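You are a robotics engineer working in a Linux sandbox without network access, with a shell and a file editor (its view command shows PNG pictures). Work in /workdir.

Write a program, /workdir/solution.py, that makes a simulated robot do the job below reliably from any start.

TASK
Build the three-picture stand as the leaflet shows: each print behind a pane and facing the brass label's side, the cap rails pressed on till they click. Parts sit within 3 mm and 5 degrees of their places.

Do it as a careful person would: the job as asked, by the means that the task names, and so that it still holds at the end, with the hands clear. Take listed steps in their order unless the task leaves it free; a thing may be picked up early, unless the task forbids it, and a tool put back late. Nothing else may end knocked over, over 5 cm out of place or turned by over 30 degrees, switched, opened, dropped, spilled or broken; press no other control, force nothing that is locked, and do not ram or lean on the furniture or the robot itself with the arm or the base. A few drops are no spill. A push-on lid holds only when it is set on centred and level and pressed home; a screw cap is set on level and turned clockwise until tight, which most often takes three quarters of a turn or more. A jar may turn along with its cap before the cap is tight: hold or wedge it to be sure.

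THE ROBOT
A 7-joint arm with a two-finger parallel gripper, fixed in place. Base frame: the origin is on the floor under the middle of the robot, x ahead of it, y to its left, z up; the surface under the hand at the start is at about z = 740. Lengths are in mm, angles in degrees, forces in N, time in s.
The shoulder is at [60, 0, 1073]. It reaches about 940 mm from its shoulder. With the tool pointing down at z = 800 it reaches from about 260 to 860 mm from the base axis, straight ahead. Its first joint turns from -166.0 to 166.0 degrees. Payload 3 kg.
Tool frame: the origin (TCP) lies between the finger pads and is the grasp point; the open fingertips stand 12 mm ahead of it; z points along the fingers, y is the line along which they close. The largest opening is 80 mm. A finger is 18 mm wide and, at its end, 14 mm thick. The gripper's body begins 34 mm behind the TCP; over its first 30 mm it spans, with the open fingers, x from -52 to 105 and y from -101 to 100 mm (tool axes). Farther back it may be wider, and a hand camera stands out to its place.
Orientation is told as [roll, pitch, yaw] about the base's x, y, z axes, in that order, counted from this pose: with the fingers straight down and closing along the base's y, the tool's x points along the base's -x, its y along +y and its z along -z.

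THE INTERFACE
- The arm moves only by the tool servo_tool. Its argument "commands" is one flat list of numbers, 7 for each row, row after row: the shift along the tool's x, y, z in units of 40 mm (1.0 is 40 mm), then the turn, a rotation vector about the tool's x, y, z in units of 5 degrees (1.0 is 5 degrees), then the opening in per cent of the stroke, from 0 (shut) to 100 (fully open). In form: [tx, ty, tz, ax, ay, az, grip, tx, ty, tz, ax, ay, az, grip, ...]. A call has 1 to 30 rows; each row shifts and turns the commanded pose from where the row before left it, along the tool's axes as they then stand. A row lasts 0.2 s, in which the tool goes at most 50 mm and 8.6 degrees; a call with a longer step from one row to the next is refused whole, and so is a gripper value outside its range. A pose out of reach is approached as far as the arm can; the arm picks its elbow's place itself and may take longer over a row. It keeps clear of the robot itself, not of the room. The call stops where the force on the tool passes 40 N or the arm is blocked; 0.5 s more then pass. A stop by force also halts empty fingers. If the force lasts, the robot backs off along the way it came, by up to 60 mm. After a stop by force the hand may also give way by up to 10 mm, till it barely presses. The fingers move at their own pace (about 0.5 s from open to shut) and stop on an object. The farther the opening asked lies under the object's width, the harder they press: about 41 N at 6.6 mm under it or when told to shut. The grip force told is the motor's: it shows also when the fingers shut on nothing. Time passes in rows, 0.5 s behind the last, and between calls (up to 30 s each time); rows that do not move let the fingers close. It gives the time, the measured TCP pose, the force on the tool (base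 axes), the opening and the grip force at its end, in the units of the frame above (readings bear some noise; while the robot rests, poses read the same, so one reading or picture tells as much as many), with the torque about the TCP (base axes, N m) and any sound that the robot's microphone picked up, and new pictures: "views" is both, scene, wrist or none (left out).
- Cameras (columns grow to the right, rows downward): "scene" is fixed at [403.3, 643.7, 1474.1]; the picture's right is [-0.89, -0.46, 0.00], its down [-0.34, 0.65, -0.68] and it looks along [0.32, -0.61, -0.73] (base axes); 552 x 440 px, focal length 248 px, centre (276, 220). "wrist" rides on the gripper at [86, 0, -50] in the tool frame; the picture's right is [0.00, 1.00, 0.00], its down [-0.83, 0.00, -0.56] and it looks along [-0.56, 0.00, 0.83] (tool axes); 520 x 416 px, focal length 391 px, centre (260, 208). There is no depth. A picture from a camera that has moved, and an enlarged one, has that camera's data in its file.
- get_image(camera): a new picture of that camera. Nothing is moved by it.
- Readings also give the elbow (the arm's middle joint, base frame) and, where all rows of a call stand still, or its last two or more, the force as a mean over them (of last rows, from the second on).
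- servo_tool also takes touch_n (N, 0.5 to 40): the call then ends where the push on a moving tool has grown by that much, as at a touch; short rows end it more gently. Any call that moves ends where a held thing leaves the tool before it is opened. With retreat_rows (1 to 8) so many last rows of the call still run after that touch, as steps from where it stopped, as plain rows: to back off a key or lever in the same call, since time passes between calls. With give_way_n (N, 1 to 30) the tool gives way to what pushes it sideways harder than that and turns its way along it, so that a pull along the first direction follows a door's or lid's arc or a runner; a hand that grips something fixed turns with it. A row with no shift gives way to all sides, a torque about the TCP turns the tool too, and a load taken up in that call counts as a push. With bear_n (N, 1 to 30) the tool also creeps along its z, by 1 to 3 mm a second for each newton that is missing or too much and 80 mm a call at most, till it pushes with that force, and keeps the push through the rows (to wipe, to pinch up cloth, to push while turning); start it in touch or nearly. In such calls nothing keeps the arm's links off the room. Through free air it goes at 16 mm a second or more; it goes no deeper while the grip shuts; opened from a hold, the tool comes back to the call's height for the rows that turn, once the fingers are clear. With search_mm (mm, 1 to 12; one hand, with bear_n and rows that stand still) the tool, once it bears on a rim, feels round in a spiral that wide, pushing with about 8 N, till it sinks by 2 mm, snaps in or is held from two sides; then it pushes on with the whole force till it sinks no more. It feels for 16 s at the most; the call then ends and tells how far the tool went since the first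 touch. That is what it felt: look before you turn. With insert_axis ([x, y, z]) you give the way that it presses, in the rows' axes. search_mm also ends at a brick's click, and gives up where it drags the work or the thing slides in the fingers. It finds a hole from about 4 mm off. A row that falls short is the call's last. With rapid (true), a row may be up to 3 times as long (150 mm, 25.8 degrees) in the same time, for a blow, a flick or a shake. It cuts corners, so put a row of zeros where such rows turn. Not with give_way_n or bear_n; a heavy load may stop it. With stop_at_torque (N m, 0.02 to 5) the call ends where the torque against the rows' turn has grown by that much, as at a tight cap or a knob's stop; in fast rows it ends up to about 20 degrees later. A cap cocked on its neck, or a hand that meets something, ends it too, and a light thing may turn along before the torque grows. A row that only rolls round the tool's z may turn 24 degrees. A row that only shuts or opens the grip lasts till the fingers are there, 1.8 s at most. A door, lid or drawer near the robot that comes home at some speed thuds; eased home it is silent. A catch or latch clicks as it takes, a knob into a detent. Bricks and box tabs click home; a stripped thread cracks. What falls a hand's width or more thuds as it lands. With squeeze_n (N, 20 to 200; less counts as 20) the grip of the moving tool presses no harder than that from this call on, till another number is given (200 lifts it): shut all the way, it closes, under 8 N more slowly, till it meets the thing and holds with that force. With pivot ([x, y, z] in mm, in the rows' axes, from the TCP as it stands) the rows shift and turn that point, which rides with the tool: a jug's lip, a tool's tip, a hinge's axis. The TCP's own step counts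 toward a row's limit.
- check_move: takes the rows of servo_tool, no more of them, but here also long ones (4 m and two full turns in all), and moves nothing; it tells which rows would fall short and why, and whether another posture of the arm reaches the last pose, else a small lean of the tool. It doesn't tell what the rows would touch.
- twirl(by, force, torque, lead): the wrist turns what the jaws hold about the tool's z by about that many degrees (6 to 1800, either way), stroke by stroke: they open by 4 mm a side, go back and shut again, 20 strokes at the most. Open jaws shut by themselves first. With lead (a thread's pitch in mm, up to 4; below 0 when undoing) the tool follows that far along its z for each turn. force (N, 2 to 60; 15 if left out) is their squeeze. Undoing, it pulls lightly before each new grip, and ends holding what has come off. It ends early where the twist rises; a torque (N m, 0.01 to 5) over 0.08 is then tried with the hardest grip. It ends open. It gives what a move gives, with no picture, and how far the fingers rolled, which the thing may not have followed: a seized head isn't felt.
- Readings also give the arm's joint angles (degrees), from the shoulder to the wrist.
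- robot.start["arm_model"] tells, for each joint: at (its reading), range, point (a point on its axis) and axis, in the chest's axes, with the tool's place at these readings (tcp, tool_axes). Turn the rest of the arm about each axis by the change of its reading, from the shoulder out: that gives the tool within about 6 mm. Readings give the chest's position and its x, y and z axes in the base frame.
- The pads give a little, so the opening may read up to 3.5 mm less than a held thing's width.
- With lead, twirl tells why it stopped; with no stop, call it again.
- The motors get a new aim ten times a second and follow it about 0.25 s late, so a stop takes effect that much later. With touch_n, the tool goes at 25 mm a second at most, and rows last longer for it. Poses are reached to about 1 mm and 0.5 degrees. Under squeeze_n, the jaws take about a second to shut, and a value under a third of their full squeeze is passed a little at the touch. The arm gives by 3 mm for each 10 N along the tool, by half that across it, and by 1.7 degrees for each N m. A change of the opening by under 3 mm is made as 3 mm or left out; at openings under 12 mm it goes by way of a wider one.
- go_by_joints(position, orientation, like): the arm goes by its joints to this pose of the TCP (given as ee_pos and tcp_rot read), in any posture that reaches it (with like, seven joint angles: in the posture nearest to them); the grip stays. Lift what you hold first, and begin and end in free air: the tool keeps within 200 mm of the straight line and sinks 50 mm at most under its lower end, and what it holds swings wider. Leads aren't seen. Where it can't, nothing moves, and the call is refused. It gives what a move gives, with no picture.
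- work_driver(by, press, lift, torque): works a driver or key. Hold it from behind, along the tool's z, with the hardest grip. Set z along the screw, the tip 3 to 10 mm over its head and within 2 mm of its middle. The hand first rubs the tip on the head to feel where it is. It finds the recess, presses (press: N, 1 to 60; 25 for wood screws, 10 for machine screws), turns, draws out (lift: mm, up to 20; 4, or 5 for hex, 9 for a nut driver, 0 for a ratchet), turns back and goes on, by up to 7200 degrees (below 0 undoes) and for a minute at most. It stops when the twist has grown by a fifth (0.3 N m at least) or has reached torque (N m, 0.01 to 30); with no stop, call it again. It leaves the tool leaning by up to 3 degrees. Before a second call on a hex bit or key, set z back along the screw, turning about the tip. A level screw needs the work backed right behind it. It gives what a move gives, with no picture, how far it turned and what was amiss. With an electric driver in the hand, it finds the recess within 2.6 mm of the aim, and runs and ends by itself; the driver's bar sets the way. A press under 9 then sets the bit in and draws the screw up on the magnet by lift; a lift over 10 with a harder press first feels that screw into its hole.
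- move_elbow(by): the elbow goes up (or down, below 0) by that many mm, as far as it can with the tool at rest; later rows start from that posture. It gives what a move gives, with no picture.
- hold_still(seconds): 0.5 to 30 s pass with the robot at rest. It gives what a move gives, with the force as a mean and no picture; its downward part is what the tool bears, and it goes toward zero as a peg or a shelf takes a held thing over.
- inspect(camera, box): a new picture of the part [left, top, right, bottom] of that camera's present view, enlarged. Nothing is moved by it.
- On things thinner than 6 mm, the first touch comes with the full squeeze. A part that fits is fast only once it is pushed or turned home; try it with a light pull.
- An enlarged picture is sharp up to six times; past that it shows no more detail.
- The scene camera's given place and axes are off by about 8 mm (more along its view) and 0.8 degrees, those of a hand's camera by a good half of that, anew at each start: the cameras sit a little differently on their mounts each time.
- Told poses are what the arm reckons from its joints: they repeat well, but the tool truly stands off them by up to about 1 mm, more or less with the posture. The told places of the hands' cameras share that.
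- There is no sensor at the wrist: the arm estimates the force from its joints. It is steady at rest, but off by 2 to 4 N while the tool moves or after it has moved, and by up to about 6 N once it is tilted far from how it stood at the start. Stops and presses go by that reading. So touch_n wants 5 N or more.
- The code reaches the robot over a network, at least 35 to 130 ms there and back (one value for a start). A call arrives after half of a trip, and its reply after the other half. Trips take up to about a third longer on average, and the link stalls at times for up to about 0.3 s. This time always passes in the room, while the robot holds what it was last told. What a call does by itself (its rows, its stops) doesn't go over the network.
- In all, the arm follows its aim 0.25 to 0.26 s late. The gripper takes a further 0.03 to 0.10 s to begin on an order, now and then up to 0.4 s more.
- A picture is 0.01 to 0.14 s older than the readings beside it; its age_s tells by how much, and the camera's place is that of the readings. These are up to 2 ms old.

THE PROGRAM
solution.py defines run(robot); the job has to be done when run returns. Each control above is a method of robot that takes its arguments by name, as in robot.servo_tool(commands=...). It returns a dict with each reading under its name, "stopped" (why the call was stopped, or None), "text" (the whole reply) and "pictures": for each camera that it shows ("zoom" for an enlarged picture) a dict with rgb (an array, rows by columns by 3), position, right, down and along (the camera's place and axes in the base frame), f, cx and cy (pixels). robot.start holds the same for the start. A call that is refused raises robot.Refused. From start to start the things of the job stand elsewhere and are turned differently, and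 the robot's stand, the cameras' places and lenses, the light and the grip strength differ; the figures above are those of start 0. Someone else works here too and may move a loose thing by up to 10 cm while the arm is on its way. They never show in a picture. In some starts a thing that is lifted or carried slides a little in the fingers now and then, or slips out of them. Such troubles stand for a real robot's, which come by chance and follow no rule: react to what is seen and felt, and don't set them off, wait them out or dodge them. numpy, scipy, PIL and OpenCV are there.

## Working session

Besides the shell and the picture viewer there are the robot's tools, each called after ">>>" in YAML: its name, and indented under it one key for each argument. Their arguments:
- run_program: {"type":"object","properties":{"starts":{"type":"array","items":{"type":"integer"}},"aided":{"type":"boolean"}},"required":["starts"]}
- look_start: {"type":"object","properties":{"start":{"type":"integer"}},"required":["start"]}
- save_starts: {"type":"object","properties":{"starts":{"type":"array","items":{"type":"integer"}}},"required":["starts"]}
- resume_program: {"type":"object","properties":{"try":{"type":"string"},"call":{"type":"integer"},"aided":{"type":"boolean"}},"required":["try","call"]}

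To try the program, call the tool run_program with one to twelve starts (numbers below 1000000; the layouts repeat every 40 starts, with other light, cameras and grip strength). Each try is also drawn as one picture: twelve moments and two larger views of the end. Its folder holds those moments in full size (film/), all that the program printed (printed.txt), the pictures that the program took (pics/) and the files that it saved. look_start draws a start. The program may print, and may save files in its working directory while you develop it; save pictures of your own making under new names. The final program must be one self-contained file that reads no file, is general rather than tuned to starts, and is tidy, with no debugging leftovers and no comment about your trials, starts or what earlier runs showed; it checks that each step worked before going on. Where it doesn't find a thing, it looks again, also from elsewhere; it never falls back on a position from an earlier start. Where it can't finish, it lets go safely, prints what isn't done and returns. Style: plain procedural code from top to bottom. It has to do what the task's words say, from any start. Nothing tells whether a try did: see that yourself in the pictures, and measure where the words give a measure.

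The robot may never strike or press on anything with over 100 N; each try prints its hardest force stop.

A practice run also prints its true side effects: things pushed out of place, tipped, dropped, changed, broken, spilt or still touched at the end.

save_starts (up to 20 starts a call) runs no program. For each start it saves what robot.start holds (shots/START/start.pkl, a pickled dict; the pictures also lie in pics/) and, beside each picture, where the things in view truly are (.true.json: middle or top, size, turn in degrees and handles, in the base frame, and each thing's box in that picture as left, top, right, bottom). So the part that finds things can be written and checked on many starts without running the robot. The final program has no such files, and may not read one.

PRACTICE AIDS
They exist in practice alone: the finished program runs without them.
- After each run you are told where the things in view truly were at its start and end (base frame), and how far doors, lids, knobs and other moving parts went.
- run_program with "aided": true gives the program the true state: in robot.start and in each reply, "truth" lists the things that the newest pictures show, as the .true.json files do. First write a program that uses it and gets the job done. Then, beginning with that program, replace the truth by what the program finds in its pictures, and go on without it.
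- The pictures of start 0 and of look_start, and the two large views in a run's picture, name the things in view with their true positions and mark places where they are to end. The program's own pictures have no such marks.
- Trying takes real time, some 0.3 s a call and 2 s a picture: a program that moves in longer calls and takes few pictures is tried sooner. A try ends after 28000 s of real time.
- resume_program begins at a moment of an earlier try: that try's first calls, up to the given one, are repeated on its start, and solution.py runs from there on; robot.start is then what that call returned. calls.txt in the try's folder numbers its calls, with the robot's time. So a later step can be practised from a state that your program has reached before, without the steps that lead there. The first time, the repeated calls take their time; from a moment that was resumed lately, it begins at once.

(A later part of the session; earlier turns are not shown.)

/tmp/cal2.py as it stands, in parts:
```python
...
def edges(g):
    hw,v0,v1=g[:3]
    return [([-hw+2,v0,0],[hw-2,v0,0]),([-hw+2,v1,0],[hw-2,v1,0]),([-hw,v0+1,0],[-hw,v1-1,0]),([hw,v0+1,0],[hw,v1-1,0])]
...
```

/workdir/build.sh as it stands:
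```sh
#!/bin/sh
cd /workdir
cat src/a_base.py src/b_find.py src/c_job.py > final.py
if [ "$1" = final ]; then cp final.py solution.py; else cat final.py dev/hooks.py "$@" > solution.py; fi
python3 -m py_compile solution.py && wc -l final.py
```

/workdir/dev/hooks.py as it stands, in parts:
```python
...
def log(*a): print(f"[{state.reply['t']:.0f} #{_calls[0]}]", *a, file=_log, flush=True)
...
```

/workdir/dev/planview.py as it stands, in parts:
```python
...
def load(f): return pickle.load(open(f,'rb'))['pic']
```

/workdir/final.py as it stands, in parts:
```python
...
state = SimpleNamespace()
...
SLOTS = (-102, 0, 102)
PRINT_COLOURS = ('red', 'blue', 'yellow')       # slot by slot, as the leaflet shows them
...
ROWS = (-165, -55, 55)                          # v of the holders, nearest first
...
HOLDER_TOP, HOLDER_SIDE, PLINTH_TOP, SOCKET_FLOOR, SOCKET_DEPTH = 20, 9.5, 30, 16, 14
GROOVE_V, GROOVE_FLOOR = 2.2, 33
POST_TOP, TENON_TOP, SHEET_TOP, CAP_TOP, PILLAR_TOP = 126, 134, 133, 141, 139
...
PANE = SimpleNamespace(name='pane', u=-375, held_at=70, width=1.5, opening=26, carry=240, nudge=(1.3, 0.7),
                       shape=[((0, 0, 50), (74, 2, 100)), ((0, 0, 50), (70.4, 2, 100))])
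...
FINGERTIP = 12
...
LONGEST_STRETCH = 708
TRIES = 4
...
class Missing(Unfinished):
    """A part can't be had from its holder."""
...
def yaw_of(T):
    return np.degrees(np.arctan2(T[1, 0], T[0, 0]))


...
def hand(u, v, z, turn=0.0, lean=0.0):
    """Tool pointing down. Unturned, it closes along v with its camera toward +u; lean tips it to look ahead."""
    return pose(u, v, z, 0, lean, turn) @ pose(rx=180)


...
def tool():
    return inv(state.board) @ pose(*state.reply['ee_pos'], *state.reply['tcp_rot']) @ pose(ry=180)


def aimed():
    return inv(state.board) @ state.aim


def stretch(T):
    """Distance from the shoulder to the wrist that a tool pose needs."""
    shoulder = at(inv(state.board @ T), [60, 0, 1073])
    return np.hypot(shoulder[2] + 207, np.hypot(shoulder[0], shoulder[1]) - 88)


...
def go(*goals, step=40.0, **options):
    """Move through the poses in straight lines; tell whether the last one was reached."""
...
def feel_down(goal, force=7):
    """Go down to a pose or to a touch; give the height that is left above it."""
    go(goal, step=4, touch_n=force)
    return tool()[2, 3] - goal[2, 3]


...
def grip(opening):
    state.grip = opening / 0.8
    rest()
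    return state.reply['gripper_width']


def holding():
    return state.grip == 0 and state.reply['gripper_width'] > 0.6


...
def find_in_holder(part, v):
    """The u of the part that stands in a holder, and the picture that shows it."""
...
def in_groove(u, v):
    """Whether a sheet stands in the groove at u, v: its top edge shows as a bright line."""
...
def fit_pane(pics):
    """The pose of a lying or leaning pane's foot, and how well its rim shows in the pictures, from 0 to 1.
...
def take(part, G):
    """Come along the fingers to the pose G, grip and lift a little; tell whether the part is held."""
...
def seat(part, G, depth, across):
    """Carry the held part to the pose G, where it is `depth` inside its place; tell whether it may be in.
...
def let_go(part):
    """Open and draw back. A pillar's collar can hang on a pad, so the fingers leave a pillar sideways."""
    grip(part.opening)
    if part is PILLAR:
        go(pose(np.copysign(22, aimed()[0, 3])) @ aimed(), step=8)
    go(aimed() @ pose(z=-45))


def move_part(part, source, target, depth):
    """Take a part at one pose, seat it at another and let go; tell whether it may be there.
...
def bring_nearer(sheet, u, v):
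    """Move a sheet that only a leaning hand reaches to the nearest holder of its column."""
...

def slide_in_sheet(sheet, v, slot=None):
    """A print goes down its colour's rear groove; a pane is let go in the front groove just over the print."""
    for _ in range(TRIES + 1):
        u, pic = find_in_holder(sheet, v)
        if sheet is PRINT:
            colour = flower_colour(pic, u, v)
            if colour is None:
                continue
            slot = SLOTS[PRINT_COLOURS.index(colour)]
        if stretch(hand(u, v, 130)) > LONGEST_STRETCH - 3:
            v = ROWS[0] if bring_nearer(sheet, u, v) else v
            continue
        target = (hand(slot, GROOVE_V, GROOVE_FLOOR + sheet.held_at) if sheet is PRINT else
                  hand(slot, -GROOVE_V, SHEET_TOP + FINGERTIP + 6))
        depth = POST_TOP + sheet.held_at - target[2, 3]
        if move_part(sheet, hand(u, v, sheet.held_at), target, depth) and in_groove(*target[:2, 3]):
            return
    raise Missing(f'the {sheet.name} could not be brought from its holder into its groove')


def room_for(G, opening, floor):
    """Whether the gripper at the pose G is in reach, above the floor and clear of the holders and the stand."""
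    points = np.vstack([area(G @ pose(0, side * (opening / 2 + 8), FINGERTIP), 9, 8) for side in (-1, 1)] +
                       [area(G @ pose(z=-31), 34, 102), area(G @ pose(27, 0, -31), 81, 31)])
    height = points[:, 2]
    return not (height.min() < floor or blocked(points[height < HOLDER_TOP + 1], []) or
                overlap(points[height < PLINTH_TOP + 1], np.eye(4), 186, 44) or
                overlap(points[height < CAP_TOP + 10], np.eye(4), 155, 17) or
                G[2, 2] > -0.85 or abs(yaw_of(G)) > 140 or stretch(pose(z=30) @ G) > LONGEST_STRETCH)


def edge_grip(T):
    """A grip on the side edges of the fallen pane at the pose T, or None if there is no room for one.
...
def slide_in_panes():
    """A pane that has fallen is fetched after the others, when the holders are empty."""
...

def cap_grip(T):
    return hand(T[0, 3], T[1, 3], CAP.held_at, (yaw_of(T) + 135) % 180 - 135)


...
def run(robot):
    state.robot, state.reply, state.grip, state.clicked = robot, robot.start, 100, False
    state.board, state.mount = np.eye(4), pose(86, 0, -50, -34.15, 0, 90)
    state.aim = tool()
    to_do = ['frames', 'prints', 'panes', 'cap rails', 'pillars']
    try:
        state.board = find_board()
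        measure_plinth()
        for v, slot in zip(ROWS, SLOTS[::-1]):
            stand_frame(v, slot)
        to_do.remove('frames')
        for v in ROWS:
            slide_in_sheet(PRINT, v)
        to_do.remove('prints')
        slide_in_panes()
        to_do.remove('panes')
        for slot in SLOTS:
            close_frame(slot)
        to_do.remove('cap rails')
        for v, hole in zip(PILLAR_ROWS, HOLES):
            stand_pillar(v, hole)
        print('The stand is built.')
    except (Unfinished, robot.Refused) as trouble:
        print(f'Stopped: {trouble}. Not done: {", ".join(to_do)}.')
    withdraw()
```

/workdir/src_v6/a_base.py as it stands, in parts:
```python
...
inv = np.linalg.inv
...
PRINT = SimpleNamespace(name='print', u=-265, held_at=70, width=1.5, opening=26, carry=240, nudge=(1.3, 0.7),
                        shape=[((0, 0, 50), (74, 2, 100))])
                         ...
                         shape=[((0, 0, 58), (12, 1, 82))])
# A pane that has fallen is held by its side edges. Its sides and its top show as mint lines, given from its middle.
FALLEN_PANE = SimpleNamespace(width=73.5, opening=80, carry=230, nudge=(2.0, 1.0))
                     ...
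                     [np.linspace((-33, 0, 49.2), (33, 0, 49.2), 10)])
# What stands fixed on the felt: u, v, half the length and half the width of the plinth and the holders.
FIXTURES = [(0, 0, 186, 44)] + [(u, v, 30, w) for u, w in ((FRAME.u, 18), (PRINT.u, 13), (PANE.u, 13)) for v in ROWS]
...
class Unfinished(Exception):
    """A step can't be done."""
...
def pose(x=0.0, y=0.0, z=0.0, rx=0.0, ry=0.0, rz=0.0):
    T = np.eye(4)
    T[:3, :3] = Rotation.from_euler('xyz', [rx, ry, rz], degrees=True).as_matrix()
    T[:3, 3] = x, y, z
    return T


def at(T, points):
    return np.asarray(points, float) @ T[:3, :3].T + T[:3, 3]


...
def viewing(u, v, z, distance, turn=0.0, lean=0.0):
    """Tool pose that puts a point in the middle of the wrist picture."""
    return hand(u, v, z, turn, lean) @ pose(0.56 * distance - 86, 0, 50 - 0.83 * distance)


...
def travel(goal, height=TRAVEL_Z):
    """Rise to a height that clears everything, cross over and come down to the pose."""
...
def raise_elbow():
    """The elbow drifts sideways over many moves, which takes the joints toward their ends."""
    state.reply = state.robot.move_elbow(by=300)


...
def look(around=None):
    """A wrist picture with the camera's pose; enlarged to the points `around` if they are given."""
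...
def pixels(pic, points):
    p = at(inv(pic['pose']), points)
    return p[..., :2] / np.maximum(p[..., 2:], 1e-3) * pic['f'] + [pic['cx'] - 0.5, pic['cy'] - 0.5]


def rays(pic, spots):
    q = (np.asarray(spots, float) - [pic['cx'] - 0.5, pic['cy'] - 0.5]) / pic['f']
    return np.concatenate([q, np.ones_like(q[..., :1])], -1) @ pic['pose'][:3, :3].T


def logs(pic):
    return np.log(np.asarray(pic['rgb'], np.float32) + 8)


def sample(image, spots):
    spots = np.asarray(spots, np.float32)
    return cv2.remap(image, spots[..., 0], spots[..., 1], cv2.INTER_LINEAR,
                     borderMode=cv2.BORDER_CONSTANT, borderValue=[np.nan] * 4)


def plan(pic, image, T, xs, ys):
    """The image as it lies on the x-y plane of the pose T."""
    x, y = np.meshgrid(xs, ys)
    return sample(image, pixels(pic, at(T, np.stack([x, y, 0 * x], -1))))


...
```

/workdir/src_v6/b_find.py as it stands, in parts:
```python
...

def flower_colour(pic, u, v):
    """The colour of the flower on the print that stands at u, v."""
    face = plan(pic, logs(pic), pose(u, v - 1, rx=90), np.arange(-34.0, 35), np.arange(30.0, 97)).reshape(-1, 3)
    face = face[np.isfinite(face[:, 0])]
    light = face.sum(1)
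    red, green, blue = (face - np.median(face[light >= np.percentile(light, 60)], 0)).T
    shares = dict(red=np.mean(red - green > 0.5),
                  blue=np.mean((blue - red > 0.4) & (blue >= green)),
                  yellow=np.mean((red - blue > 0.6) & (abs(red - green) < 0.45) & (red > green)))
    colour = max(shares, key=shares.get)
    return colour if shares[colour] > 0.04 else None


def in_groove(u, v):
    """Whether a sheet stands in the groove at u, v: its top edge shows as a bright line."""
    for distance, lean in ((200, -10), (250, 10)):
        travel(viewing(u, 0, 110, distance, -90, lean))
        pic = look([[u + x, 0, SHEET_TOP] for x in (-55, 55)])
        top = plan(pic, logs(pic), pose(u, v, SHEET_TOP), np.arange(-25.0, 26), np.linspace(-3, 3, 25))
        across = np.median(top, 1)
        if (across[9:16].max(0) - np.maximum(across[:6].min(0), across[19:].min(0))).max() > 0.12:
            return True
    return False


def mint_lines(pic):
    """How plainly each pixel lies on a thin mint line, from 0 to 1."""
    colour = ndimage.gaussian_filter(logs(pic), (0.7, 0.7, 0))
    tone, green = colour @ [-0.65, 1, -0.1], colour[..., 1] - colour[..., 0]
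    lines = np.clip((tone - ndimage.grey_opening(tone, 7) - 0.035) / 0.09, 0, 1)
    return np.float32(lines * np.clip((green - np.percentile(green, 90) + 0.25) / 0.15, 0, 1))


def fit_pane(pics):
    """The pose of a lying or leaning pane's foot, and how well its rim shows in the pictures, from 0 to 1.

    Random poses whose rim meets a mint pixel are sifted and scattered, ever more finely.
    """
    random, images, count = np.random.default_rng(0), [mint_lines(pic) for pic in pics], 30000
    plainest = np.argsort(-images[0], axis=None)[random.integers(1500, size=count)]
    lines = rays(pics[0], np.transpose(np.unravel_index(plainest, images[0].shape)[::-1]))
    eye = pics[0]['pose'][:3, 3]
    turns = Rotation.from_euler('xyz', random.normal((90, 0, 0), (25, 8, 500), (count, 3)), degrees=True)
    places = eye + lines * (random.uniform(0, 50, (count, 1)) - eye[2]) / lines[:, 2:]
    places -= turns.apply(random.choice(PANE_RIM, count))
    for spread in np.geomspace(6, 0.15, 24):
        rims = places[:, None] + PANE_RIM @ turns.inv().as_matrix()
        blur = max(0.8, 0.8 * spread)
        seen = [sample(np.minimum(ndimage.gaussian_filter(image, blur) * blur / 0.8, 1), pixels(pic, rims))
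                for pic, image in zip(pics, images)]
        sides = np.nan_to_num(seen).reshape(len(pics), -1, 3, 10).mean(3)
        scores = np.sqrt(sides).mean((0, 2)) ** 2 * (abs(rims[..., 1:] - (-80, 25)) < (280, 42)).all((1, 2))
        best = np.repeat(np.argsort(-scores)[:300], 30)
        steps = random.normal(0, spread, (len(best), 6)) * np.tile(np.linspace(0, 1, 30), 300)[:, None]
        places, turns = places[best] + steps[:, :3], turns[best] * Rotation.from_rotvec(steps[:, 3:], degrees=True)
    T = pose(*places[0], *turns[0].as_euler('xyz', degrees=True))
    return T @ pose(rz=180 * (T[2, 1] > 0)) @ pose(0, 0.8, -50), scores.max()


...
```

View /tmp/p.png

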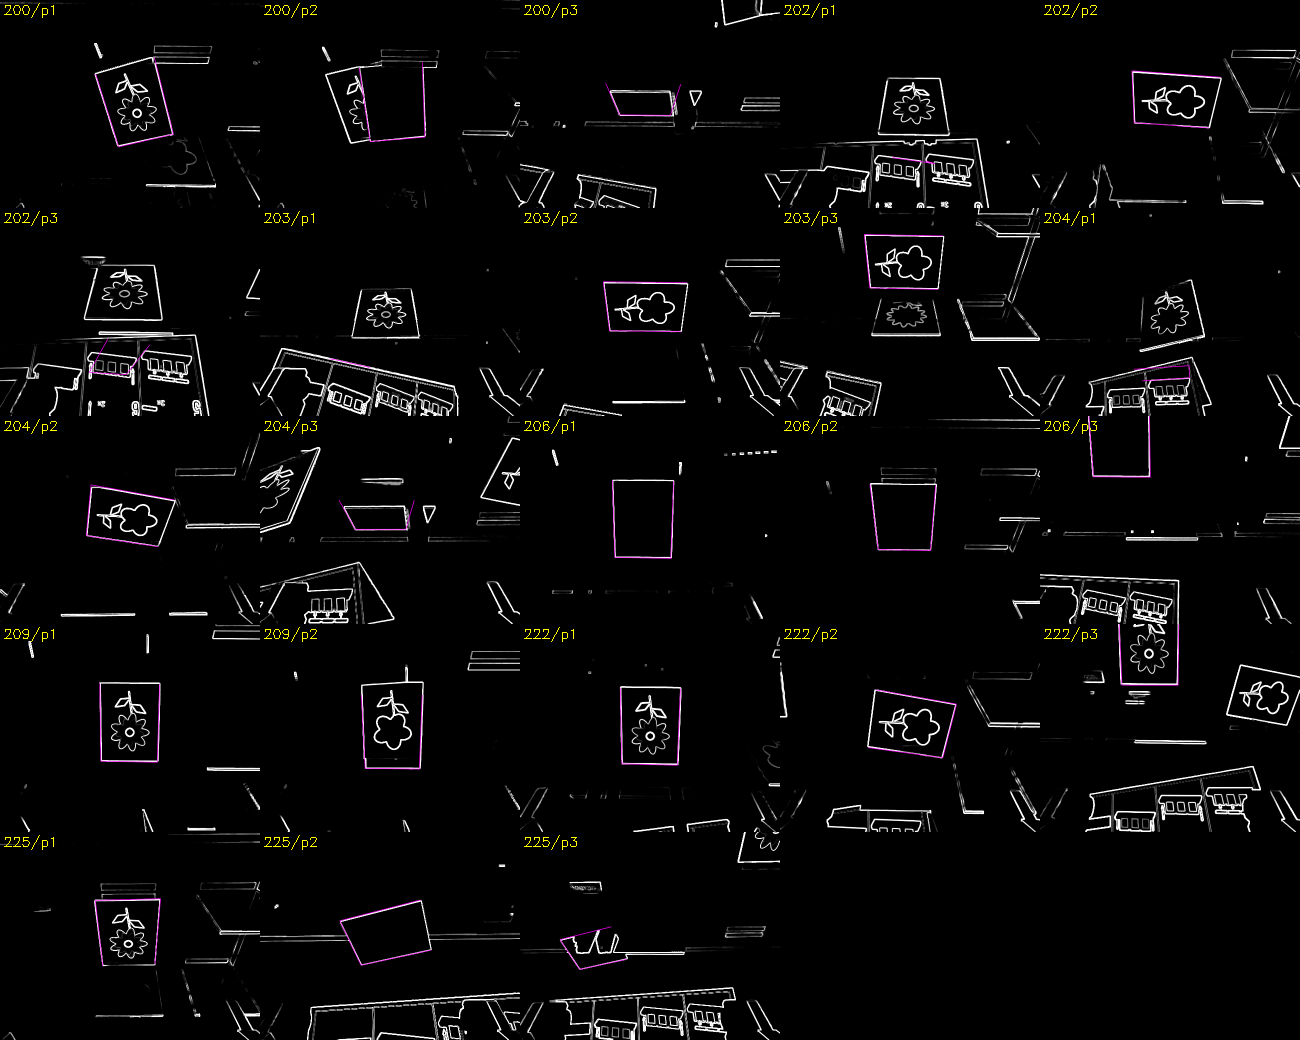

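```bash
cd /workdir && python3 - <<'EOF'
def rep(a,b,n=1):
    global s
    assert s.count(a)==n,(a,s.count(a)); s=s.replace(a,b)
def cut(a,b,new):
    global s
    i=s.index(a); j=s.index(b,i) if b else len(s); s=s[:i]+new+s[j:]
p='src/a_base.py'; s=open(p).read()
cut('# A pane that has fallen is held','# What stands fixed','''# A sheet that has fallen is held by its side edges. It is found by its sides and its top, given from its middle.
FALLEN = SimpleNamespace(width=73.5, opening=80, carry=230, nudge=(2.0, 1.0))
SHEET_RIM = np.vstack([np.linspace((x, 0, -43), (x, 0, 49), 10) for x in (-37, 37)] +
                      [np.linspace((-34, 0, 50), (34, 0, 50), 10)])
''')
open(p,'w').write(s)

p='src/b_find.py'; s=open(p).read()
cut('def flower_colour','def in_groove','''def flower(pic, T):
    """The colour of the flower on the print at the pose T, None if it shows none, and whether it is upright."""
    heights = np.arange(24.0, 97)
    face = plan(pic, logs(pic), T @ pose(y=-1, rx=90), np.arange(-34.0, 35), heights)
    light = np.nan_to_num(face.sum(2))
    red, green, blue = np.moveaxis(face - np.median(face[light >= np.percentile(light, 60)], 0), 2, 0)
    petals = dict(red=red - green > 0.5,
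                  blue=(blue - red > 0.4) & (blue >= green),
                  yellow=(red - blue > 0.6) & (abs(red - green) < 0.45) & (red > green))
    colour = max(petals, key=lambda name: petals[name].mean())
    shares = petals[colour].mean(1)
    return colour if shares.mean() > 0.04 else None, shares @ (heights - 52) > 0


''')
cut('def fit_pane',None,'''def paper_lines(pic):
    """How plainly each pixel lies on the border of something as pale as paper, from 0 to 1."""
    blue = logs(pic)[..., 2]
    pale = ndimage.maximum_filter(ndimage.gaussian_filter(blue, 0.7), 5) - np.percentile(blue, 60)
    border = ndimage.gaussian_gradient_magnitude(blue, 0.8)
    return np.float32(np.clip(border / 0.15 - 0.2, 0, 1) * np.clip(pale / 0.2 - 1, 0, 1))


def fit_sheet(sheet, pics):
    """The pose of a lying or leaning sheet's foot, and how well its rim shows in the pictures, from 0 to 1.

    Random poses whose rim meets a line's pixel are sifted and scattered, ever more finely.
    """
    random, count = np.random.default_rng(0), 30000
    images = [paper_lines(pic) if sheet is PRINT else mint_lines(pic) for pic in pics]
    rim = SHEET_RIM if sheet is PRINT else 0.98 * SHEET_RIM
    plainest = np.argsort(-images[0], axis=None)[random.integers(2500, size=count)]
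    lines = rays(pics[0], np.transpose(np.unravel_index(plainest, images[0].shape)[::-1]))
    eye = pics[0]['pose'][:3, 3]
    turns = Rotation.from_euler('xyz', random.normal((90, 0, 0), (25, 8, 500), (count, 3)), degrees=True)
    places = eye + lines * (random.uniform(0, 50, (count, 1)) - eye[2]) / lines[:, 2:]
    places -= turns.apply(random.choice(rim, count))
    for spread in np.geomspace(6, 0.15, 24):
        rims = places[:, None] + rim @ turns.inv().as_matrix()
        blur = max(0.8, 0.8 * spread)
        seen = [sample(np.minimum(ndimage.gaussian_filter(image, blur) * blur / 0.8, 1), pixels(pic, rims))
                for pic, image in zip(pics, images)]
        sides = np.nan_to_num(seen).reshape(len(pics), -1, 3, 10).mean(3)
        scores = np.sqrt(sides).mean((0, 2)) ** 2 * (abs(rims[..., 1:] - (-115, 25)) < (245, 42)).all((1, 2))
        best = np.repeat(np.argsort(-scores)[:300], 30)
        steps = random.normal(0, spread, (len(best), 6)) * np.tile(np.linspace(0, 1, 30), 300)[:, None]
        places, turns = places[best] + steps[:, :3], turns[best] * Rotation.from_rotvec(steps[:, 3:], degrees=True)
    T = pose(*places[0], *turns[0].as_euler('xyz', degrees=True))
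    T = T @ pose(rz=180 * (T[2, 1] > 0)) @ pose(0, 0.8, -50)
    if sheet is PRINT:
        # A print that lies on its face has most likely toppled toward the robot.
        colour, upright = flower(pics[0], T)
        if not (upright if colour else T[1, 2] < 0):
            T = T @ pose(z=100, ry=180)
    return T, scores.max()


def view_sheet(sheet, u, v, z, distance):
    pics = []
    for turn in (-90, -140, -40):
        travel(viewing(u, v, z, distance, turn))
        pics.append(look())
    return fit_sheet(sheet, pics)


def find_fallen(sheet):
    """The pose of a fallen sheet's foot; its y points away from the face that is up."""
    for u, v in ((-300, -50), (-120, -100), (-320, -170), (-220, 50), (80, -100)):
        raise_elbow()
        T, score = view_sheet(sheet, u, v, 15, 350)
        if score > 0.2:
            T, score = view_sheet(sheet, *at(T, [0, 0, 50]), 250)
            if score > 0.5:
                return T
    raise Unfinished(f'the fallen {sheet.name} was not found')


''')
open(p,'w').write(s)
EOF
tail -c 200 src_v6/b_find.py | cat -A | tail -5; head -3 src/c_job.py
cat > /tmp/t4.py <<'EOF'
exec(open('/workdir/dev/off.py').read())
import time
fs=sorted(glob.glob('runs/108_*/p?.pkl'))
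def job(f):
    d=pickle.load(open(f,'rb')); out=[]
    for pics in d['sets']:
        T,s=fit_sheet(PRINT,pics); out.append((T,s,flower(pics[0],T)))
    return out
from multiprocessing import Pool
with Pool(2) as P: res=P.map(job,fs)
for f,out in zip(fs,res):
    d=pickle.load(open(f,'rb')); tr=d['truth'][0]
    print(f[14:20],tr.round(0),*[f"| {s:.2f} err {(at(T,[0,0,50])-tr[:3]).round(1)} z {T[:3,2].round(1)} {fl[0]}" for T,s,fl in out])
EOF
python3 /tmp/t4.py
```

```text
        if score > 0.2:$
            T, score = view_pane(*at(T, [0, 0, 50]), 250)$
            if score > 0.5:$
                return T$
    raise Unfinished('the fallen pane was not found')$


# ---------------------------------------------------------------- handling
200/p1 [-214.  -99.   19.   17.   69.] | 0.86 err [-0.8  0.2  0.7] z [-0.3  0.9  0.4] blue | 0.84 err [-0.7 -0.4  0.7] z [-0.3  0.9  0.4] blue
200/p2 [-250. -102.   15.    5.  104.] | 0.79 err [-0.1 -0.5  1.3] z [ 0.1 -1.  -0.2] None | 0.78 err [-0.3 -0.6  1. ] z [ 0.1 -1.  -0.2] None
200/p3 [-122.   56.   21.  -90.   90.] | 0.78 err [-128.  -159.7   -5. ] z [ 0.1 -1.  -0.2] None | 0.61 err [-1.3 -1.   0.4] z [-1. -0. -0.] yellow
202/p1 [-44. -16.  81.   0.   8.] | 0.31 err [-342.7   -0.1  -72. ] z [ 1.  -0.1  0.2] None | 0.37 err [ -8.6  95.8 -48.6] z [-1.  -0.1  0.1] yellow
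202/p2 [-291.    8.    1.  -94.   90.] | 0.83 err [ 0.7 -1.3  1.5] z [-1.   0.1  0. ] red | 0.79 err [ 0.4 -1.   0.7] z [-1.   0.1  0. ] red
202/p3 [-56.  15.  80.   0.   7.] | 0.84 err [-234.2   -8.6  -77.7] z [-1.   0.1  0. ] red | 0.38 err [ 13.7   5.3 -46. ] z [ 0.9  0.3 -0.4] blue
203/p1 [-31. -13.  80.  -0.   4.] | 0.37 err [-353.2   -5.7  -69.8] z [ 1.  -0.1  0.2] None | 0.38 err [-24.3  46.1 -47.6] z [ 0.6 -0.8  0.1] blue
203/p2 [-262.    8.    1.  -91.   90.] | 0.85 err [ 0.9 -0.6  1.4] z [-1.  0.  0.] red | 0.78 err [ 0.1 -0.3  0.6] z [-1.  0. -0.] red
203/p3 [-264.   53.   50.   -0.    2.] | 0.84 err [  3.4 -46.3 -47.1] z [-1.  0.  0.] red | 0.85 err [  3.4 -45.4 -47.6] z [-1.  0.  0.] red
204/p1 [-19. -16.  80.  17.  11.] | 0.25 err [-365.4   -2.1  -71.3] z [ 1.  -0.2  0.2] None | 0.27 err [  3.9  34.  -20.7] z [-1.  -0.3 -0.1] blue
204/p2 [-296.    7.    1. -102.   90.] | 0.80 err [-0.1 -0.7  1.2] z [-1.   0.2 -0. ] red | 0.80 err [-0.7 -0.5  0.7] z [-1.   0.2 -0. ] red
204/p3 [-121.   54.   21.  -90.   90.] | 0.77 err [-175.3  -46.7  -20.4] z [-1.   0.2 -0. ] red | 0.46 err [12.  -7.8  7.6] z [-0.  -0.8  0.6] None
206/p1 [-14. -69.  19.  -0. 112.] | 0.66 err [-1.4  0.1  1. ] z [-0.  -0.9 -0.4] None | 0.86 err [-0.9 -0.4  0.7] z [-0.  -0.9 -0.4] None
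206/p2 [-259. -107.   21.   -0.   90.] | 0.84 err [-0.3  0.1  1.1] z [-0. -1. -0.] None | 0.82 err [-0.6  0.8 -0.1] z [-0. -1.  0.] None
206/p3 [-71.  19.  79.  -0.  11.] | 0.84 err [-188.4 -125.9  -56.9] z [-0. -1. -0.] None | 0.75 err [ 55.5 -87.9 -58.5] z [-0.  -0.9 -0.4] None
209/p1 [-152.  -55.   22.   -0.   63.] | 0.90 err [-0.6 -0.1  1.9] z [0.  0.9 0.4] blue | 0.90 err [-0.1  0.1  1.3] z [-0.   0.9  0.4] blue
209/p2 [-154.  -87.   16.   -0.   71.] | 0.75 err [-1.4 14.8  6. ] z [ 0.  -1.  -0.3] red | 0.77 err [-0.8 14.   6.1] z [ 0.  -1.  -0.3] red
222/p1 [-109.  -66.   20.   -0.   67.] | 0.92 err [-0.   0.3  0.6] z [0.  0.9 0.4] blue | 0.93 err [-0.1 -0.1  0.8] z [-0.   0.9  0.4] blue
222/p2 [-280.    9.   11. -100.   90.] | 0.92 err [171.6 -75.6   9.9] z [0.  0.9 0.4] blue | 0.88 err [ 0.  -0.8  0.9] z [-1.   0.2  0. ] red
222/p3 [-137.   24.   78.   -0.   16.] | 0.92 err [ 27.9 -90.3 -57.1] z [0.  0.9 0.4] blue | 0.83 err [ 28.3 -90.2 -57.5] z [0.  0.9 0.4] blue
225/p1 [-264. -106.   21.   -0.   90.] | 0.83 err [ 0.4 -0.4  0.3] z [-0.  1.  0.] blue | 0.82 err [-0.  -0.3 -0.1] z [-0.  1.  0.] blue
225/p2 [ -7. 103.   1. -75.  90.] | 0.85 err [-256.6 -208.6   19.8] z [-0.  1.  0.] blue | 0.26 err [ -7.6 -11.2  14.5] z [-1.  -0.  -0.3] None
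225/p3 [-108.   20.   79.   -1.   13.] | 0.84 err [-155.5 -125.8  -58.4] z [-0.  1.  0.] blue | 0.37 err [ 83.4  60.7 -58.8] z [-0.1 -1.   0.2] yellow
```

```bash
cd /workdir && tail -40 dev/fp.py; ls runs/*/*.pkl | sed 's#.*/##; s#[0-9]\+#N#g' | sort | uniq -c | sort -rn | head; cat dev/rec.py | head -40
```

```text
import sys, glob, pickle
sys.path.insert(0, '/workdir')
from final import *
from multiprocessing import Pool
np.set_printoptions(suppress=True, precision=0, linewidth=200)
def things(d):
    T = d['truth']['things'] if isinstance(d['truth'], dict) else d['truth']
    B = d['board']
    return [(t['name'], np.r_[at(inv(B), t['centre']), (t['yaw']-yaw_of(B)+135) % 180-135, t.get('tilt', 0)]) for t in T or [] if 'centre' in t and 'yaw' in t]
def job(fs):
    D = [pickle.load(open(f, 'rb')) for f in fs]
    T, s = fit_pane([d['pic'] for d in D])
    L = [x for n, x in things(D[0]) if 'pane' in n and x[4] > 30]
    m = at(T, [0, 0, 50]); ok = bool(L) and np.linalg.norm(L[0][:3] - m) < 4
    return fs[0], ok, round(s, 2), m, round(np.degrees(np.arccos(T[2, 2]))), L[:1], round(D[0]['pic']['pose'][2, 3])
jobs = []
for run in sys.argv[1:]:
    fs = sorted(glob.glob(f'runs/{run}*/d0*.pkl')); Y = [yaw_of(pickle.load(open(f, 'rb'))['tool']) for f in fs]
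    jobs += [fs[i:i+3] for i in range(len(fs) - 2) if abs(Y[i] + 90) < 3 and abs(Y[i+1] + 140) < 3 and abs(Y[i+2] + 40) < 3][:14]
with Pool(4) as p:
    for r in p.map(job, jobs): print(*r)
   1145 dN_x.pkl
   1033 dN_plinth.pkl
    968 dN_frame.pkl
    792 dN_sheet.pkl
    202 dN_pillar.pkl
     80 calN.pkl
     48 topN.pkl
     31 rN.pkl
     23 pN.pkl
     23 dN_slid.pkl

def desc(T):
    T = T @ pose(z=50)
    return f'{T[:3, 3]} foot {np.degrees(np.arctan2(-T[1, 2], -T[0, 2])):.0f} yaw {(yaw_of(T)+135)%180-135:.1f} tilt {np.degrees(np.arccos(T[2, 2])):.1f} roll {np.degrees(np.arcsin(T[2, 0])):.1f}'
_fit = fit_pane
def fit_pane(pics):
    T, s = _fit(pics); _notes.append(f'fit {desc(T)} {s:.2f} {[t for t in lying()[:1]]}'); log(_notes[-1]); return T, s
_eg = edge_grip
def edge_grip(T):
    g = _eg(T); _notes.append(f'grip {(g.length, g.lean, g.side, g.good)} {_fmt(T @ g.held)}' if g else 'NO GRIP'); log(_notes[-1]); return g
def nearest():
    state.robot.get_image(camera='wrist'); P = [t for n, t in _things() if 'pane' in n]
    return min(P, key=lambda t: np.linalg.norm(t[:3] - tool()[:3, 3])) if P else None
_take = take
def take(part, G):
    r = _take(part, G)
    if part is FALLEN_PANE: _notes.append(f"take {r} w {state.reply['gripper_width']} tool {_fmt(tool())} pane {nearest()}")
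    return r
_seat = seat
def seat(part, *a):
    if part is FALLEN_PANE: _notes.append(f"pivoted foot  tool {_fmt(tool())} pane {nearest()}")
    return _seat(part, *a)
_lower = lower
def lower(part, G, start):
    r = _lower(part, G, start)
    if state.reply['gripper_width'] > 50 and start > 60: _notes.append(f"lowered {r:.1f} tool {_fmt(tool())} pane {nearest()}")
    return r
FALLEN_PANE.name = 'fallen'
def finish(v, slot):
    try:
        for w, s in zip(ROWS, SLOTS):
            if s > slot: slide_in_sheet(PANE, w, s)
        _notes.clear()
        try: find_in_holder(PANE, min(v, -55) if v < 0 else -165); print('IN HOLDER'); return
        except Missing: pass
        recover_pane(); slide_in_sheet(PANE, ROWS[0], slot); print('RECOVERED')
    except Unfinished as e: print('FAILED', e)
    withdraw()
    print(*_notes[:24], sep='\n')
def run(robot):
```

```bash
cd /workdir && python3 - <<'EOF'
def rep(a,b,n=1):
    global s
    assert s.count(a)==n,(a,s.count(a)); s=s.replace(a,b)
def cut(a,b,new):
    global s
    i=s.index(a); j=s.index(b,i) if b else len(s); s=s[:i]+new+s[j:]
p='src/b_find.py'; s=open(p).read()
s=s.rstrip('\n')+'\n'
rep('''    plainest = np.argsort(-images[0], axis=None)[random.integers(2500, size=count)]
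    lines = rays(pics[0], np.transpose(np.unravel_index(plainest, images[0].shape)[::-1]))
''','''    odds = np.float64(images[0]).ravel() ** 4 + 1e-9
    spots = np.unravel_index(random.choice(odds.size, count, p=odds / odds.sum()), images[0].shape)
    lines = rays(pics[0], np.transpose(spots[::-1]))
''')
open(p,'w').write(s)

p='src/c_job.py'; s=open(p).read()
s=s.replace('FALLEN_PANE','FALLEN')
cut('def slide_in_sheet(','def room_for','''def slide_in_sheet(sheet, v, slot, second):
    """A print goes down its colour's rear groove, a pane down the front groove.

    The second sheet of a frame is let go with the fingertips just over the first.
    """
    for _ in range(TRIES + 1):
        u, pic = find_in_holder(sheet, v)
        if sheet is PRINT:
            colour, upright = flower(pic, pose(u, v))
            if not (colour and upright):
                continue
            slot = SLOTS[PRINT_COLOURS.index(colour)]
        if stretch(hand(u, v, 130)) > LONGEST_STRETCH - 3:
            v = ROWS[0] if bring_nearer(sheet, u, v) else v
            continue
        groove = GROOVE_V if sheet is PRINT else -GROOVE_V
        z = SHEET_TOP + FINGERTIP + 6 if second else GROOVE_FLOOR + sheet.held_at
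        source, target = hand(u, v, sheet.held_at), hand(slot, groove, z)
        if move_part(sheet, source, target, POST_TOP + sheet.held_at - z) and in_groove(slot, groove):
            return
    raise Missing(f'the {sheet.name} could not be brought from its holder into its groove')


''')
cut('def edge_grip(','def cap_grip','''def edge_grip(length, bite, side, lean):
    """A grip on a sheet's side edges, with the tool's pose from the sheet's foot.

    It is `length` from the foot, reaches `bite` past the sheet and leans toward its top. The side is 1 if the
    hand's camera is toward the foot, else -1. A good grip is firm and high enough to stand the sheet up.
    """
    held = hand(0, 0, length, -90 * side, (90 - lean) * side) @ pose(z=bite + 1 - FINGERTIP)
    good = 70 < length < 90 and bite > 3 and lean > -20
    cost = abs(length - 80) / 8 + abs(lean - 30 * good) / 10 - 2 * bite - side - 5 * good
    return SimpleNamespace(length=length, side=side, lean=lean, held=held, good=good, cost=cost)


def best_edge_grip(T):
    """The best grip on the fallen sheet at the pose T, or None if there is no room for any."""
    floor = min(0, at(T @ pose(z=50), SHEET_RIM)[:, 2].min() - 1) - 1.5
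    ways = [edge_grip(*way) for way in product(range(8, 95, 2), (6, 3, 0), (1, -1), range(-20, 41, 10))]
    ways = [way for way in ways if room_for(T @ way.held, FALLEN.opening, floor)]
    return min(ways, key=lambda way: way.cost, default=None)


def push_sheet(T):
    """Push a fallen sheet that can't be gripped up onto what it rests on, by the lowest edge within reach."""
    middle = at(T, [0, 0, 50])
    edges = sorted(at(T, [(-37, 0, 50), (37, 0, 50), (0, 0, 0), (0, 0, 100)]), key=lambda edge: edge[2])
    for edge, turn in product(edges, (0, 180)):
        line = pose(*edge[:2], rz=np.degrees(np.arctan2(*(middle - edge)[1::-1])))
        start, end = (hand(*at(line, [x, 0, FINGERTIP]), yaw_of(line) + turn) for x in (-16, 13))
        if room_for(start, 0, -1) and room_for(end, 0, -1):
            state.grip = 0
            travel(pose(z=35) @ start)
            if feel_down(pose(z=-12) @ start) < 15:
                go(pose(*(end - start)[:3, 3]) @ aimed(), step=4, touch_n=15)
            return go(pose(z=45) @ aimed())
    raise Unfinished('the fingers find no room beside the fallen sheet')


def stand_up(sheet, way):
    """Turn the held sheet upright and stand it in its near holder; tell whether it went in.

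    The hand tips as far as it can. For the rest, the sheet turns in the fingers with its foot against the holder.
    """
    foot, tilt = pose(sheet.u, ROWS[0] + HOLDER_SIDE + 1, HOLDER_TOP / 2), way.lean - 52
    arc = [at(foot @ pose(rx=tilt * part), [0, 0, way.length]) for part in np.linspace(1, 0, 8)]
    swing = [pose(*point - arc[0]) @ foot @ pose(rx=tilt) @ way.held for point in arc]
    travel(pose(0, 6, 30) @ swing[0], FALLEN.carry)
    go(pose(y=6) @ swing[0], *swing, step=4, touch_n=20)
    go(pose(y=20) @ aimed(), step=10)
    # Off the holder, the pads spring back a little.
    held = inv(foot @ pose(y=-3.3, rx=-3)) @ swing[-1]
    if holding() and seat(FALLEN, pose(sheet.u, ROWS[0]) @ held, HOLDER_TOP, 5):
        let_go(FALLEN)
        return True
    if holding():
        raise Unfinished(f'the fallen {sheet.name} does not go into the near holder')
    return False


def lay_down(way):
    """Lay the held sheet across the two near holders, where there is room for a good grip."""
    middle = pose((PRINT.u + PANE.u) / 2, ROWS[0], HOLDER_TOP + 3, -90, 0, 90 * way.side)
    G = middle @ pose(z=-50) @ way.held
    travel(pose(z=25) @ G)
    feel_down(G)
    let_go(FALLEN)


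def face_print():
    """Turn the print in the near holder round if it shows its back; give its pose and whether it is upright."""
    v = ROWS[0]
    for _ in range(TRIES):
        u, pic = find_in_holder(PRINT, v)
        colour, upright = flower(pic, pose(u, v))
        if colour:
            return pose(u, v), upright
        move_part(PRINT, hand(u, v, PRINT.held_at, -1), hand(PRINT.u, v, PRINT.held_at, -180), HOLDER_TOP)
    raise Unfinished('the print could not be turned to show its flower')


def recover(sheet):
    """Bring a fallen sheet back into its near holder.

    After a poor grip, or if it is a print and comes to stand on its head, it is laid down and taken afresh.
    """
    unturned = hand(-250, -130, FALLEN.carry)
    for _ in range(2 * TRIES):
        T = find_fallen(sheet)
        way = best_edge_grip(T)
        if way is None:
            push_sheet(T)
            continue
        taken = take(FALLEN, T @ way.held)
        travel(unturned, FALLEN.carry)
        if taken and way.good and stand_up(sheet, way):
            travel(unturned)
            T, upright = face_print() if sheet is PRINT else (T, True)
            if upright:
                return
            way = edge_grip(70, 6, 1, 40)
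            take(FALLEN, T @ way.held)
            travel(unturned, FALLEN.carry)
        if holding():
            lay_down(way)
        travel(unturned)
    raise Unfinished(f'the fallen {sheet.name} could not be picked up')


def slide_in_sheets():
    """First the prints, then the panes. A sheet that has fallen is fetched last, when the holders are empty."""
    waiting = [(PRINT, v, None, False) for v in ROWS] + [(PANE, v, slot, False) for v, slot in zip(ROWS, SLOTS)]
    for _ in range(len(waiting) + TRIES):
        sheet, v, slot, fallen = waiting.pop(0)
        try:
            if fallen:
                recover(sheet)
            slide_in_sheet(sheet, v, slot, second=fallen or sheet is PANE)
        except Missing:
            waiting.append((sheet, ROWS[0], slot, True))
        if not waiting:
            return
    raise Unfinished('the sheets could not be brought into their grooves')


''')
rep("['frames', 'prints', 'panes', 'cap rails', 'pillars']","['frames', 'prints and panes', 'cap rails', 'pillars']")
rep('''        for v in ROWS:
            slide_in_sheet(PRINT, v)
        to_do.remove('prints')
        slide_in_panes()
        to_do.remove('panes')
''','''        slide_in_sheets()
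        to_do.remove('prints and panes')
''')
open(p,'w').write(s)
EOF
sed -i 's/flower_colour/flower/' dev/hooks.py
./build.sh final; awk 'length>120' final.py; python3 -m pyflakes final.py 2>/dev/null; cp good_v6.py solution.py
python3 /tmp/t4.py | cut -c1-150 | grep -v " [0-9]\.\] \| 1[0-9]\.\] "
cat > /tmp/t5.py <<'EOF'
import sys, glob, pickle
sys.path.insert(0, '/workdir')
import final as N, good_v5 as O
from final import *
from multiprocessing import Pool
np.set_printoptions(suppress=True, precision=1, linewidth=200)
def things(d):
    T = d['truth']['things'] if isinstance(d['truth'], dict) else d['truth']
    B = d['board']
    return [(t['name'], np.r_[at(inv(B), t['centre']), t.get('tilt', 0)]) for t in T or [] if 'centre' in t and 'yaw' in t]
def job(fs):
    D = [pickle.load(open(f, 'rb')) for f in fs]
    L = [x for n, x in things(D[0]) if 'pane' in n and x[3] > 30]
    out=[]
    for T, s in (O.fit_pane([d['pic'] for d in D]), N.fit_sheet(N.PANE,[d['pic'] for d in D])):
        out.append((round(s,2), round(np.linalg.norm(L[0][:3] - at(T, [0, 0, 50])),1) if L else None))
    return fs[0][5:22], L[:1], out
jobs = []
for run in sorted(glob.glob('runs/0[89]*')):
    fs = sorted(glob.glob(f'{run}/d0*_x.pkl')); Y = [yaw_of(pickle.load(open(f, 'rb'))['tool']) for f in fs]
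    jobs += [fs[i:i+3] for i in range(len(fs) - 2) if abs(Y[i] + 90) < 3 and abs(Y[i+1] + 140) < 3 and abs(Y[i+2] + 40) < 3]
print(len(jobs)); jobs=jobs[::max(1,len(jobs)//70)]
with Pool(2) as p: R=p.map(job, jobs)
for r in R:
    (a,ea),(b,eb)=r[2]
    if abs(a-b)>0.05 or ea is not None and (ea<4)!=(eb<4): print(*r)
print(len(R),'old ok',sum(r[2][0][1] is not None and r[2][0][1]<4 for r in R),'new ok',sum(r[2][1][1] is not None and r[2][1][1]<4 for r in R))
EOF
timeout 500 python3 /tmp/t5.py
```

```text
1028 final.py
200/p1 [-214.  -99.   19.   17.   69.] | 0.86 err [-0.8  0.3  0.6] z [-0.3  0.9  0.4] blue | 0.86 err [-0.9 -0.1  0.8] z [-0.3  0.9  0.4] blue
200/p2 [-250. -102.   15.    5.  104.] | 0.79 err [-0.1 -0.4  1.2] z [ 0.1 -1.  -0.2] None | 0.78 err [-0.3 -0.6  1. ] z [ 0.1 -1.  -0.2] None
200/p3 [-122.   56.   21.  -90.   90.] | 0.78 err [-128.  -159.7   -4.9] z [ 0.1 -1.  -0.2] None | 0.47 err [11.8 -8.4  7.1] z [-0.  -0.8  0.6] None
202/p2 [-291.    8.    1.  -94.   90.] | 0.83 err [ 0.6 -1.2  1.5] z [-1.   0.1  0. ] red | 0.79 err [ 0.4 -1.   0.7] z [-1.   0.1  0. ] red
204/p2 [-296.    7.    1. -102.   90.] | 0.80 err [-0.1 -0.7  1.1] z [-1.   0.2 -0. ] red | 0.83 err [-0.3 -0.7  0.7] z [-1.   0.2 -0. ] red
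204/p3 [-121.   54.   21.  -90.   90.] | 0.79 err [-175.8  -47.3  -19.3] z [-1.   0.2 -0. ] red | 0.46 err [12.  -7.9  7.7] z [-0.  -0.8  0.6] None
206/p1 [-14. -69.  19.  -0. 112.] | 0.66 err [-1.4  0.1  1. ] z [-0.  -0.9 -0.4] None | 0.86 err [-0.8 -0.4  0.8] z [-0.  -0.9 -0.4] None
206/p2 [-259. -107.   21.   -0.   90.] | 0.84 err [-0.3  0.1  1.1] z [-0. -1. -0.] None | 0.82 err [-0.6  0.7 -0. ] z [-0. -1. -0.] None
209/p1 [-152.  -55.   22.   -0.   63.] | 0.90 err [-0.5 -0.   2. ] z [0.  0.9 0.4] blue | 0.90 err [-0.1  0.1  1.3] z [-0.   0.9  0.4] blue
209/p2 [-154.  -87.   16.   -0.   71.] | 0.75 err [-1.4 14.9  6.1] z [ 0.  -1.  -0.3] red | 0.77 err [-0.8 14.   6.1] z [ 0.  -1.  -0.3] red
222/p1 [-109.  -66.   20.   -0.   67.] | 0.92 err [-0.   0.3  0.6] z [0.  0.9 0.4] blue | 0.93 err [-0.1 -0.1  0.9] z [-0.   0.9  0.4] blue
222/p2 [-280.    9.   11. -100.   90.] | 0.92 err [171.6 -75.6   9.9] z [0.  0.9 0.4] blue | 0.88 err [ 0.1 -0.8  1. ] z [-1.   0.2  0. ] red
225/p2 [ -7. 103.   1. -75.  90.] | 0.83 err [-256.6 -209.    19.8] z [-0.  1. -0.] blue | 0.26 err [ -7.6 -11.2  14.5] z [-1.  -0.  -0.3] None
222
089_start151/d037 [] [(np.float32(0.31), None), (np.float32(0.26), None)]
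089_start151/d055 [] [(np.float32(0.32), None), (np.float32(0.23), None)]
090_start140/d018 [array([-510. , -209.3,   -8.1,   90. ])] [(np.float32(0.2), np.float64(555.9)), (np.float32(0.11), np.float64(549.6))]
090_start140/d045 [array([-510. , -209.3,   -8.1,   90. ])] [(np.float32(0.21), np.float64(550.1)), (np.float32(0.12), np.float64(548.7))]
093_start143/d001 [array([-286.7, -110.7,   37.1,   90. ])] [(np.float32(0.43), np.float64(31.7)), (np.float32(0.34), np.float64(61.6))]
74 old ok 57 new ok 57
```

```bash
cd /workdir && cat > dev/pcyc.py <<'EOF'

def carry_and_drop(G, rng, last=3):
    here = aimed(); up = pose(z=240 - here[2, 3]) @ here; goal = pose(z=240 - G[2, 3]) @ G
    rows = []
    for A, B in ((here, up), (up, goal)):
        shift = at(inv(A), B[:3, 3]); n = int(np.ceil(np.linalg.norm(shift) / 40)); rows += [np.r_[shift / 40 / n, 0, 0, 0]] * n
    k = int(rng.integers(4, max(6, min(8, len(rows) - last))))
    state.reply = state.robot.servo_tool(commands=[float(x) for i, r in enumerate(rows[:k + 3]) for x in (*r, 0 if i < k else 12)], views='none')
    state.aim = state.board @ tool(); state.grip = 12
    return k
_rng = []; _seat0 = seat; _count = [0]; _line = []
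def rng():
    if not _rng: _rng.append(np.random.default_rng(int(state.board[0, 3] * 100) + SEED)); _rng.append(_rng[0].integers(1, 3))
    return _rng[0]
def seat(part, G, depth, across):
    if part is PRINT and abs(G[0, 3]) < 150:
        _count[0] += 1; rng()
        if _count[0] == _rng[1]:
            _line.append(f'drop{carry_and_drop(G, rng())}'); return False
    return _seat0(part, G, depth, across)
def say(name, text):
    f = globals()[name]
    def g(*a, **k):
        r = f(*a, **k); t = text(a, r)
        if t: _line.append(t); log('  ##', t)
        return r
    globals()[name] = g
say('find_fallen', lambda a, r: f'at{at(r, [0, 0, 50]).round().astype(int)}{r[:3, 2].round(1)}')
say('best_edge_grip', lambda a, r: f'g({r.length},{r.lean},{r.side},{"G" if r.good else "p"})' if r else 'NOGRIP')
say('take', lambda a, r: a[0] is FALLEN and f"take{int(r)}/{state.reply['gripper_width']}")
say('stand_up', lambda a, r: f'up{int(r)}')
say('lay_down', lambda a, r: 'laid')
say('face_print', lambda a, r: f'faced{int(r[1])}')
say('move_part', lambda a, r: abs(abs(yaw_of(a[2])) - 180) < 1 and f'round{int(r)}')
def flush(word):
    print(word, ' '.join(_line), '|', *[n[:60] for n in _notes if 'thud' not in n and ' lower ' not in n][:4], 'nudges', sum(' lower ' in n for n in _notes)); _line.clear(); _notes.clear()
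_rec = recover
def recover(sheet):
    try:
        _notes.clear(); _rec(sheet); flush('OK')
        for k in range(CYCLES if sheet is PRINT else 0):
            u, _ = find_in_holder(PRINT, ROWS[0]); take(PRINT, hand(u, ROWS[0], 70))
            w = rng().choice([-165, -165, -55]); turn = rng().choice([0, 0, -180]) if k else -180
            go(hand(-265, -165, 140), hand(-265, w, 140, turn / 2), hand(-265, w, 140, turn), hand(-265, w, 95, turn))
            _line.append(f'drop{carry_and_drop(hand(rng().choice(SLOTS), 2.2, 103, turn), rng())}')
            travel(hand(-250, -130, 240, -90))
            try: find_in_holder(PRINT, w)
            except Missing: _notes.clear(); _rec(sheet); flush('OK')
            else:
                flush('IN HOLDER')
                if w != ROWS[0]: move_part(PRINT, hand(find_in_holder(PRINT, w)[0], w, 70), hand(-265, -165, 70), 20)
                face_print()
    except Unfinished:
        flush('FAIL'); raise
def close_frame(slot): raise Unfinished('enough')
CYCLES = 3; SEED = 0
EOF
./build.sh dev/pcyc.py
```

```text
1028 final.py
```

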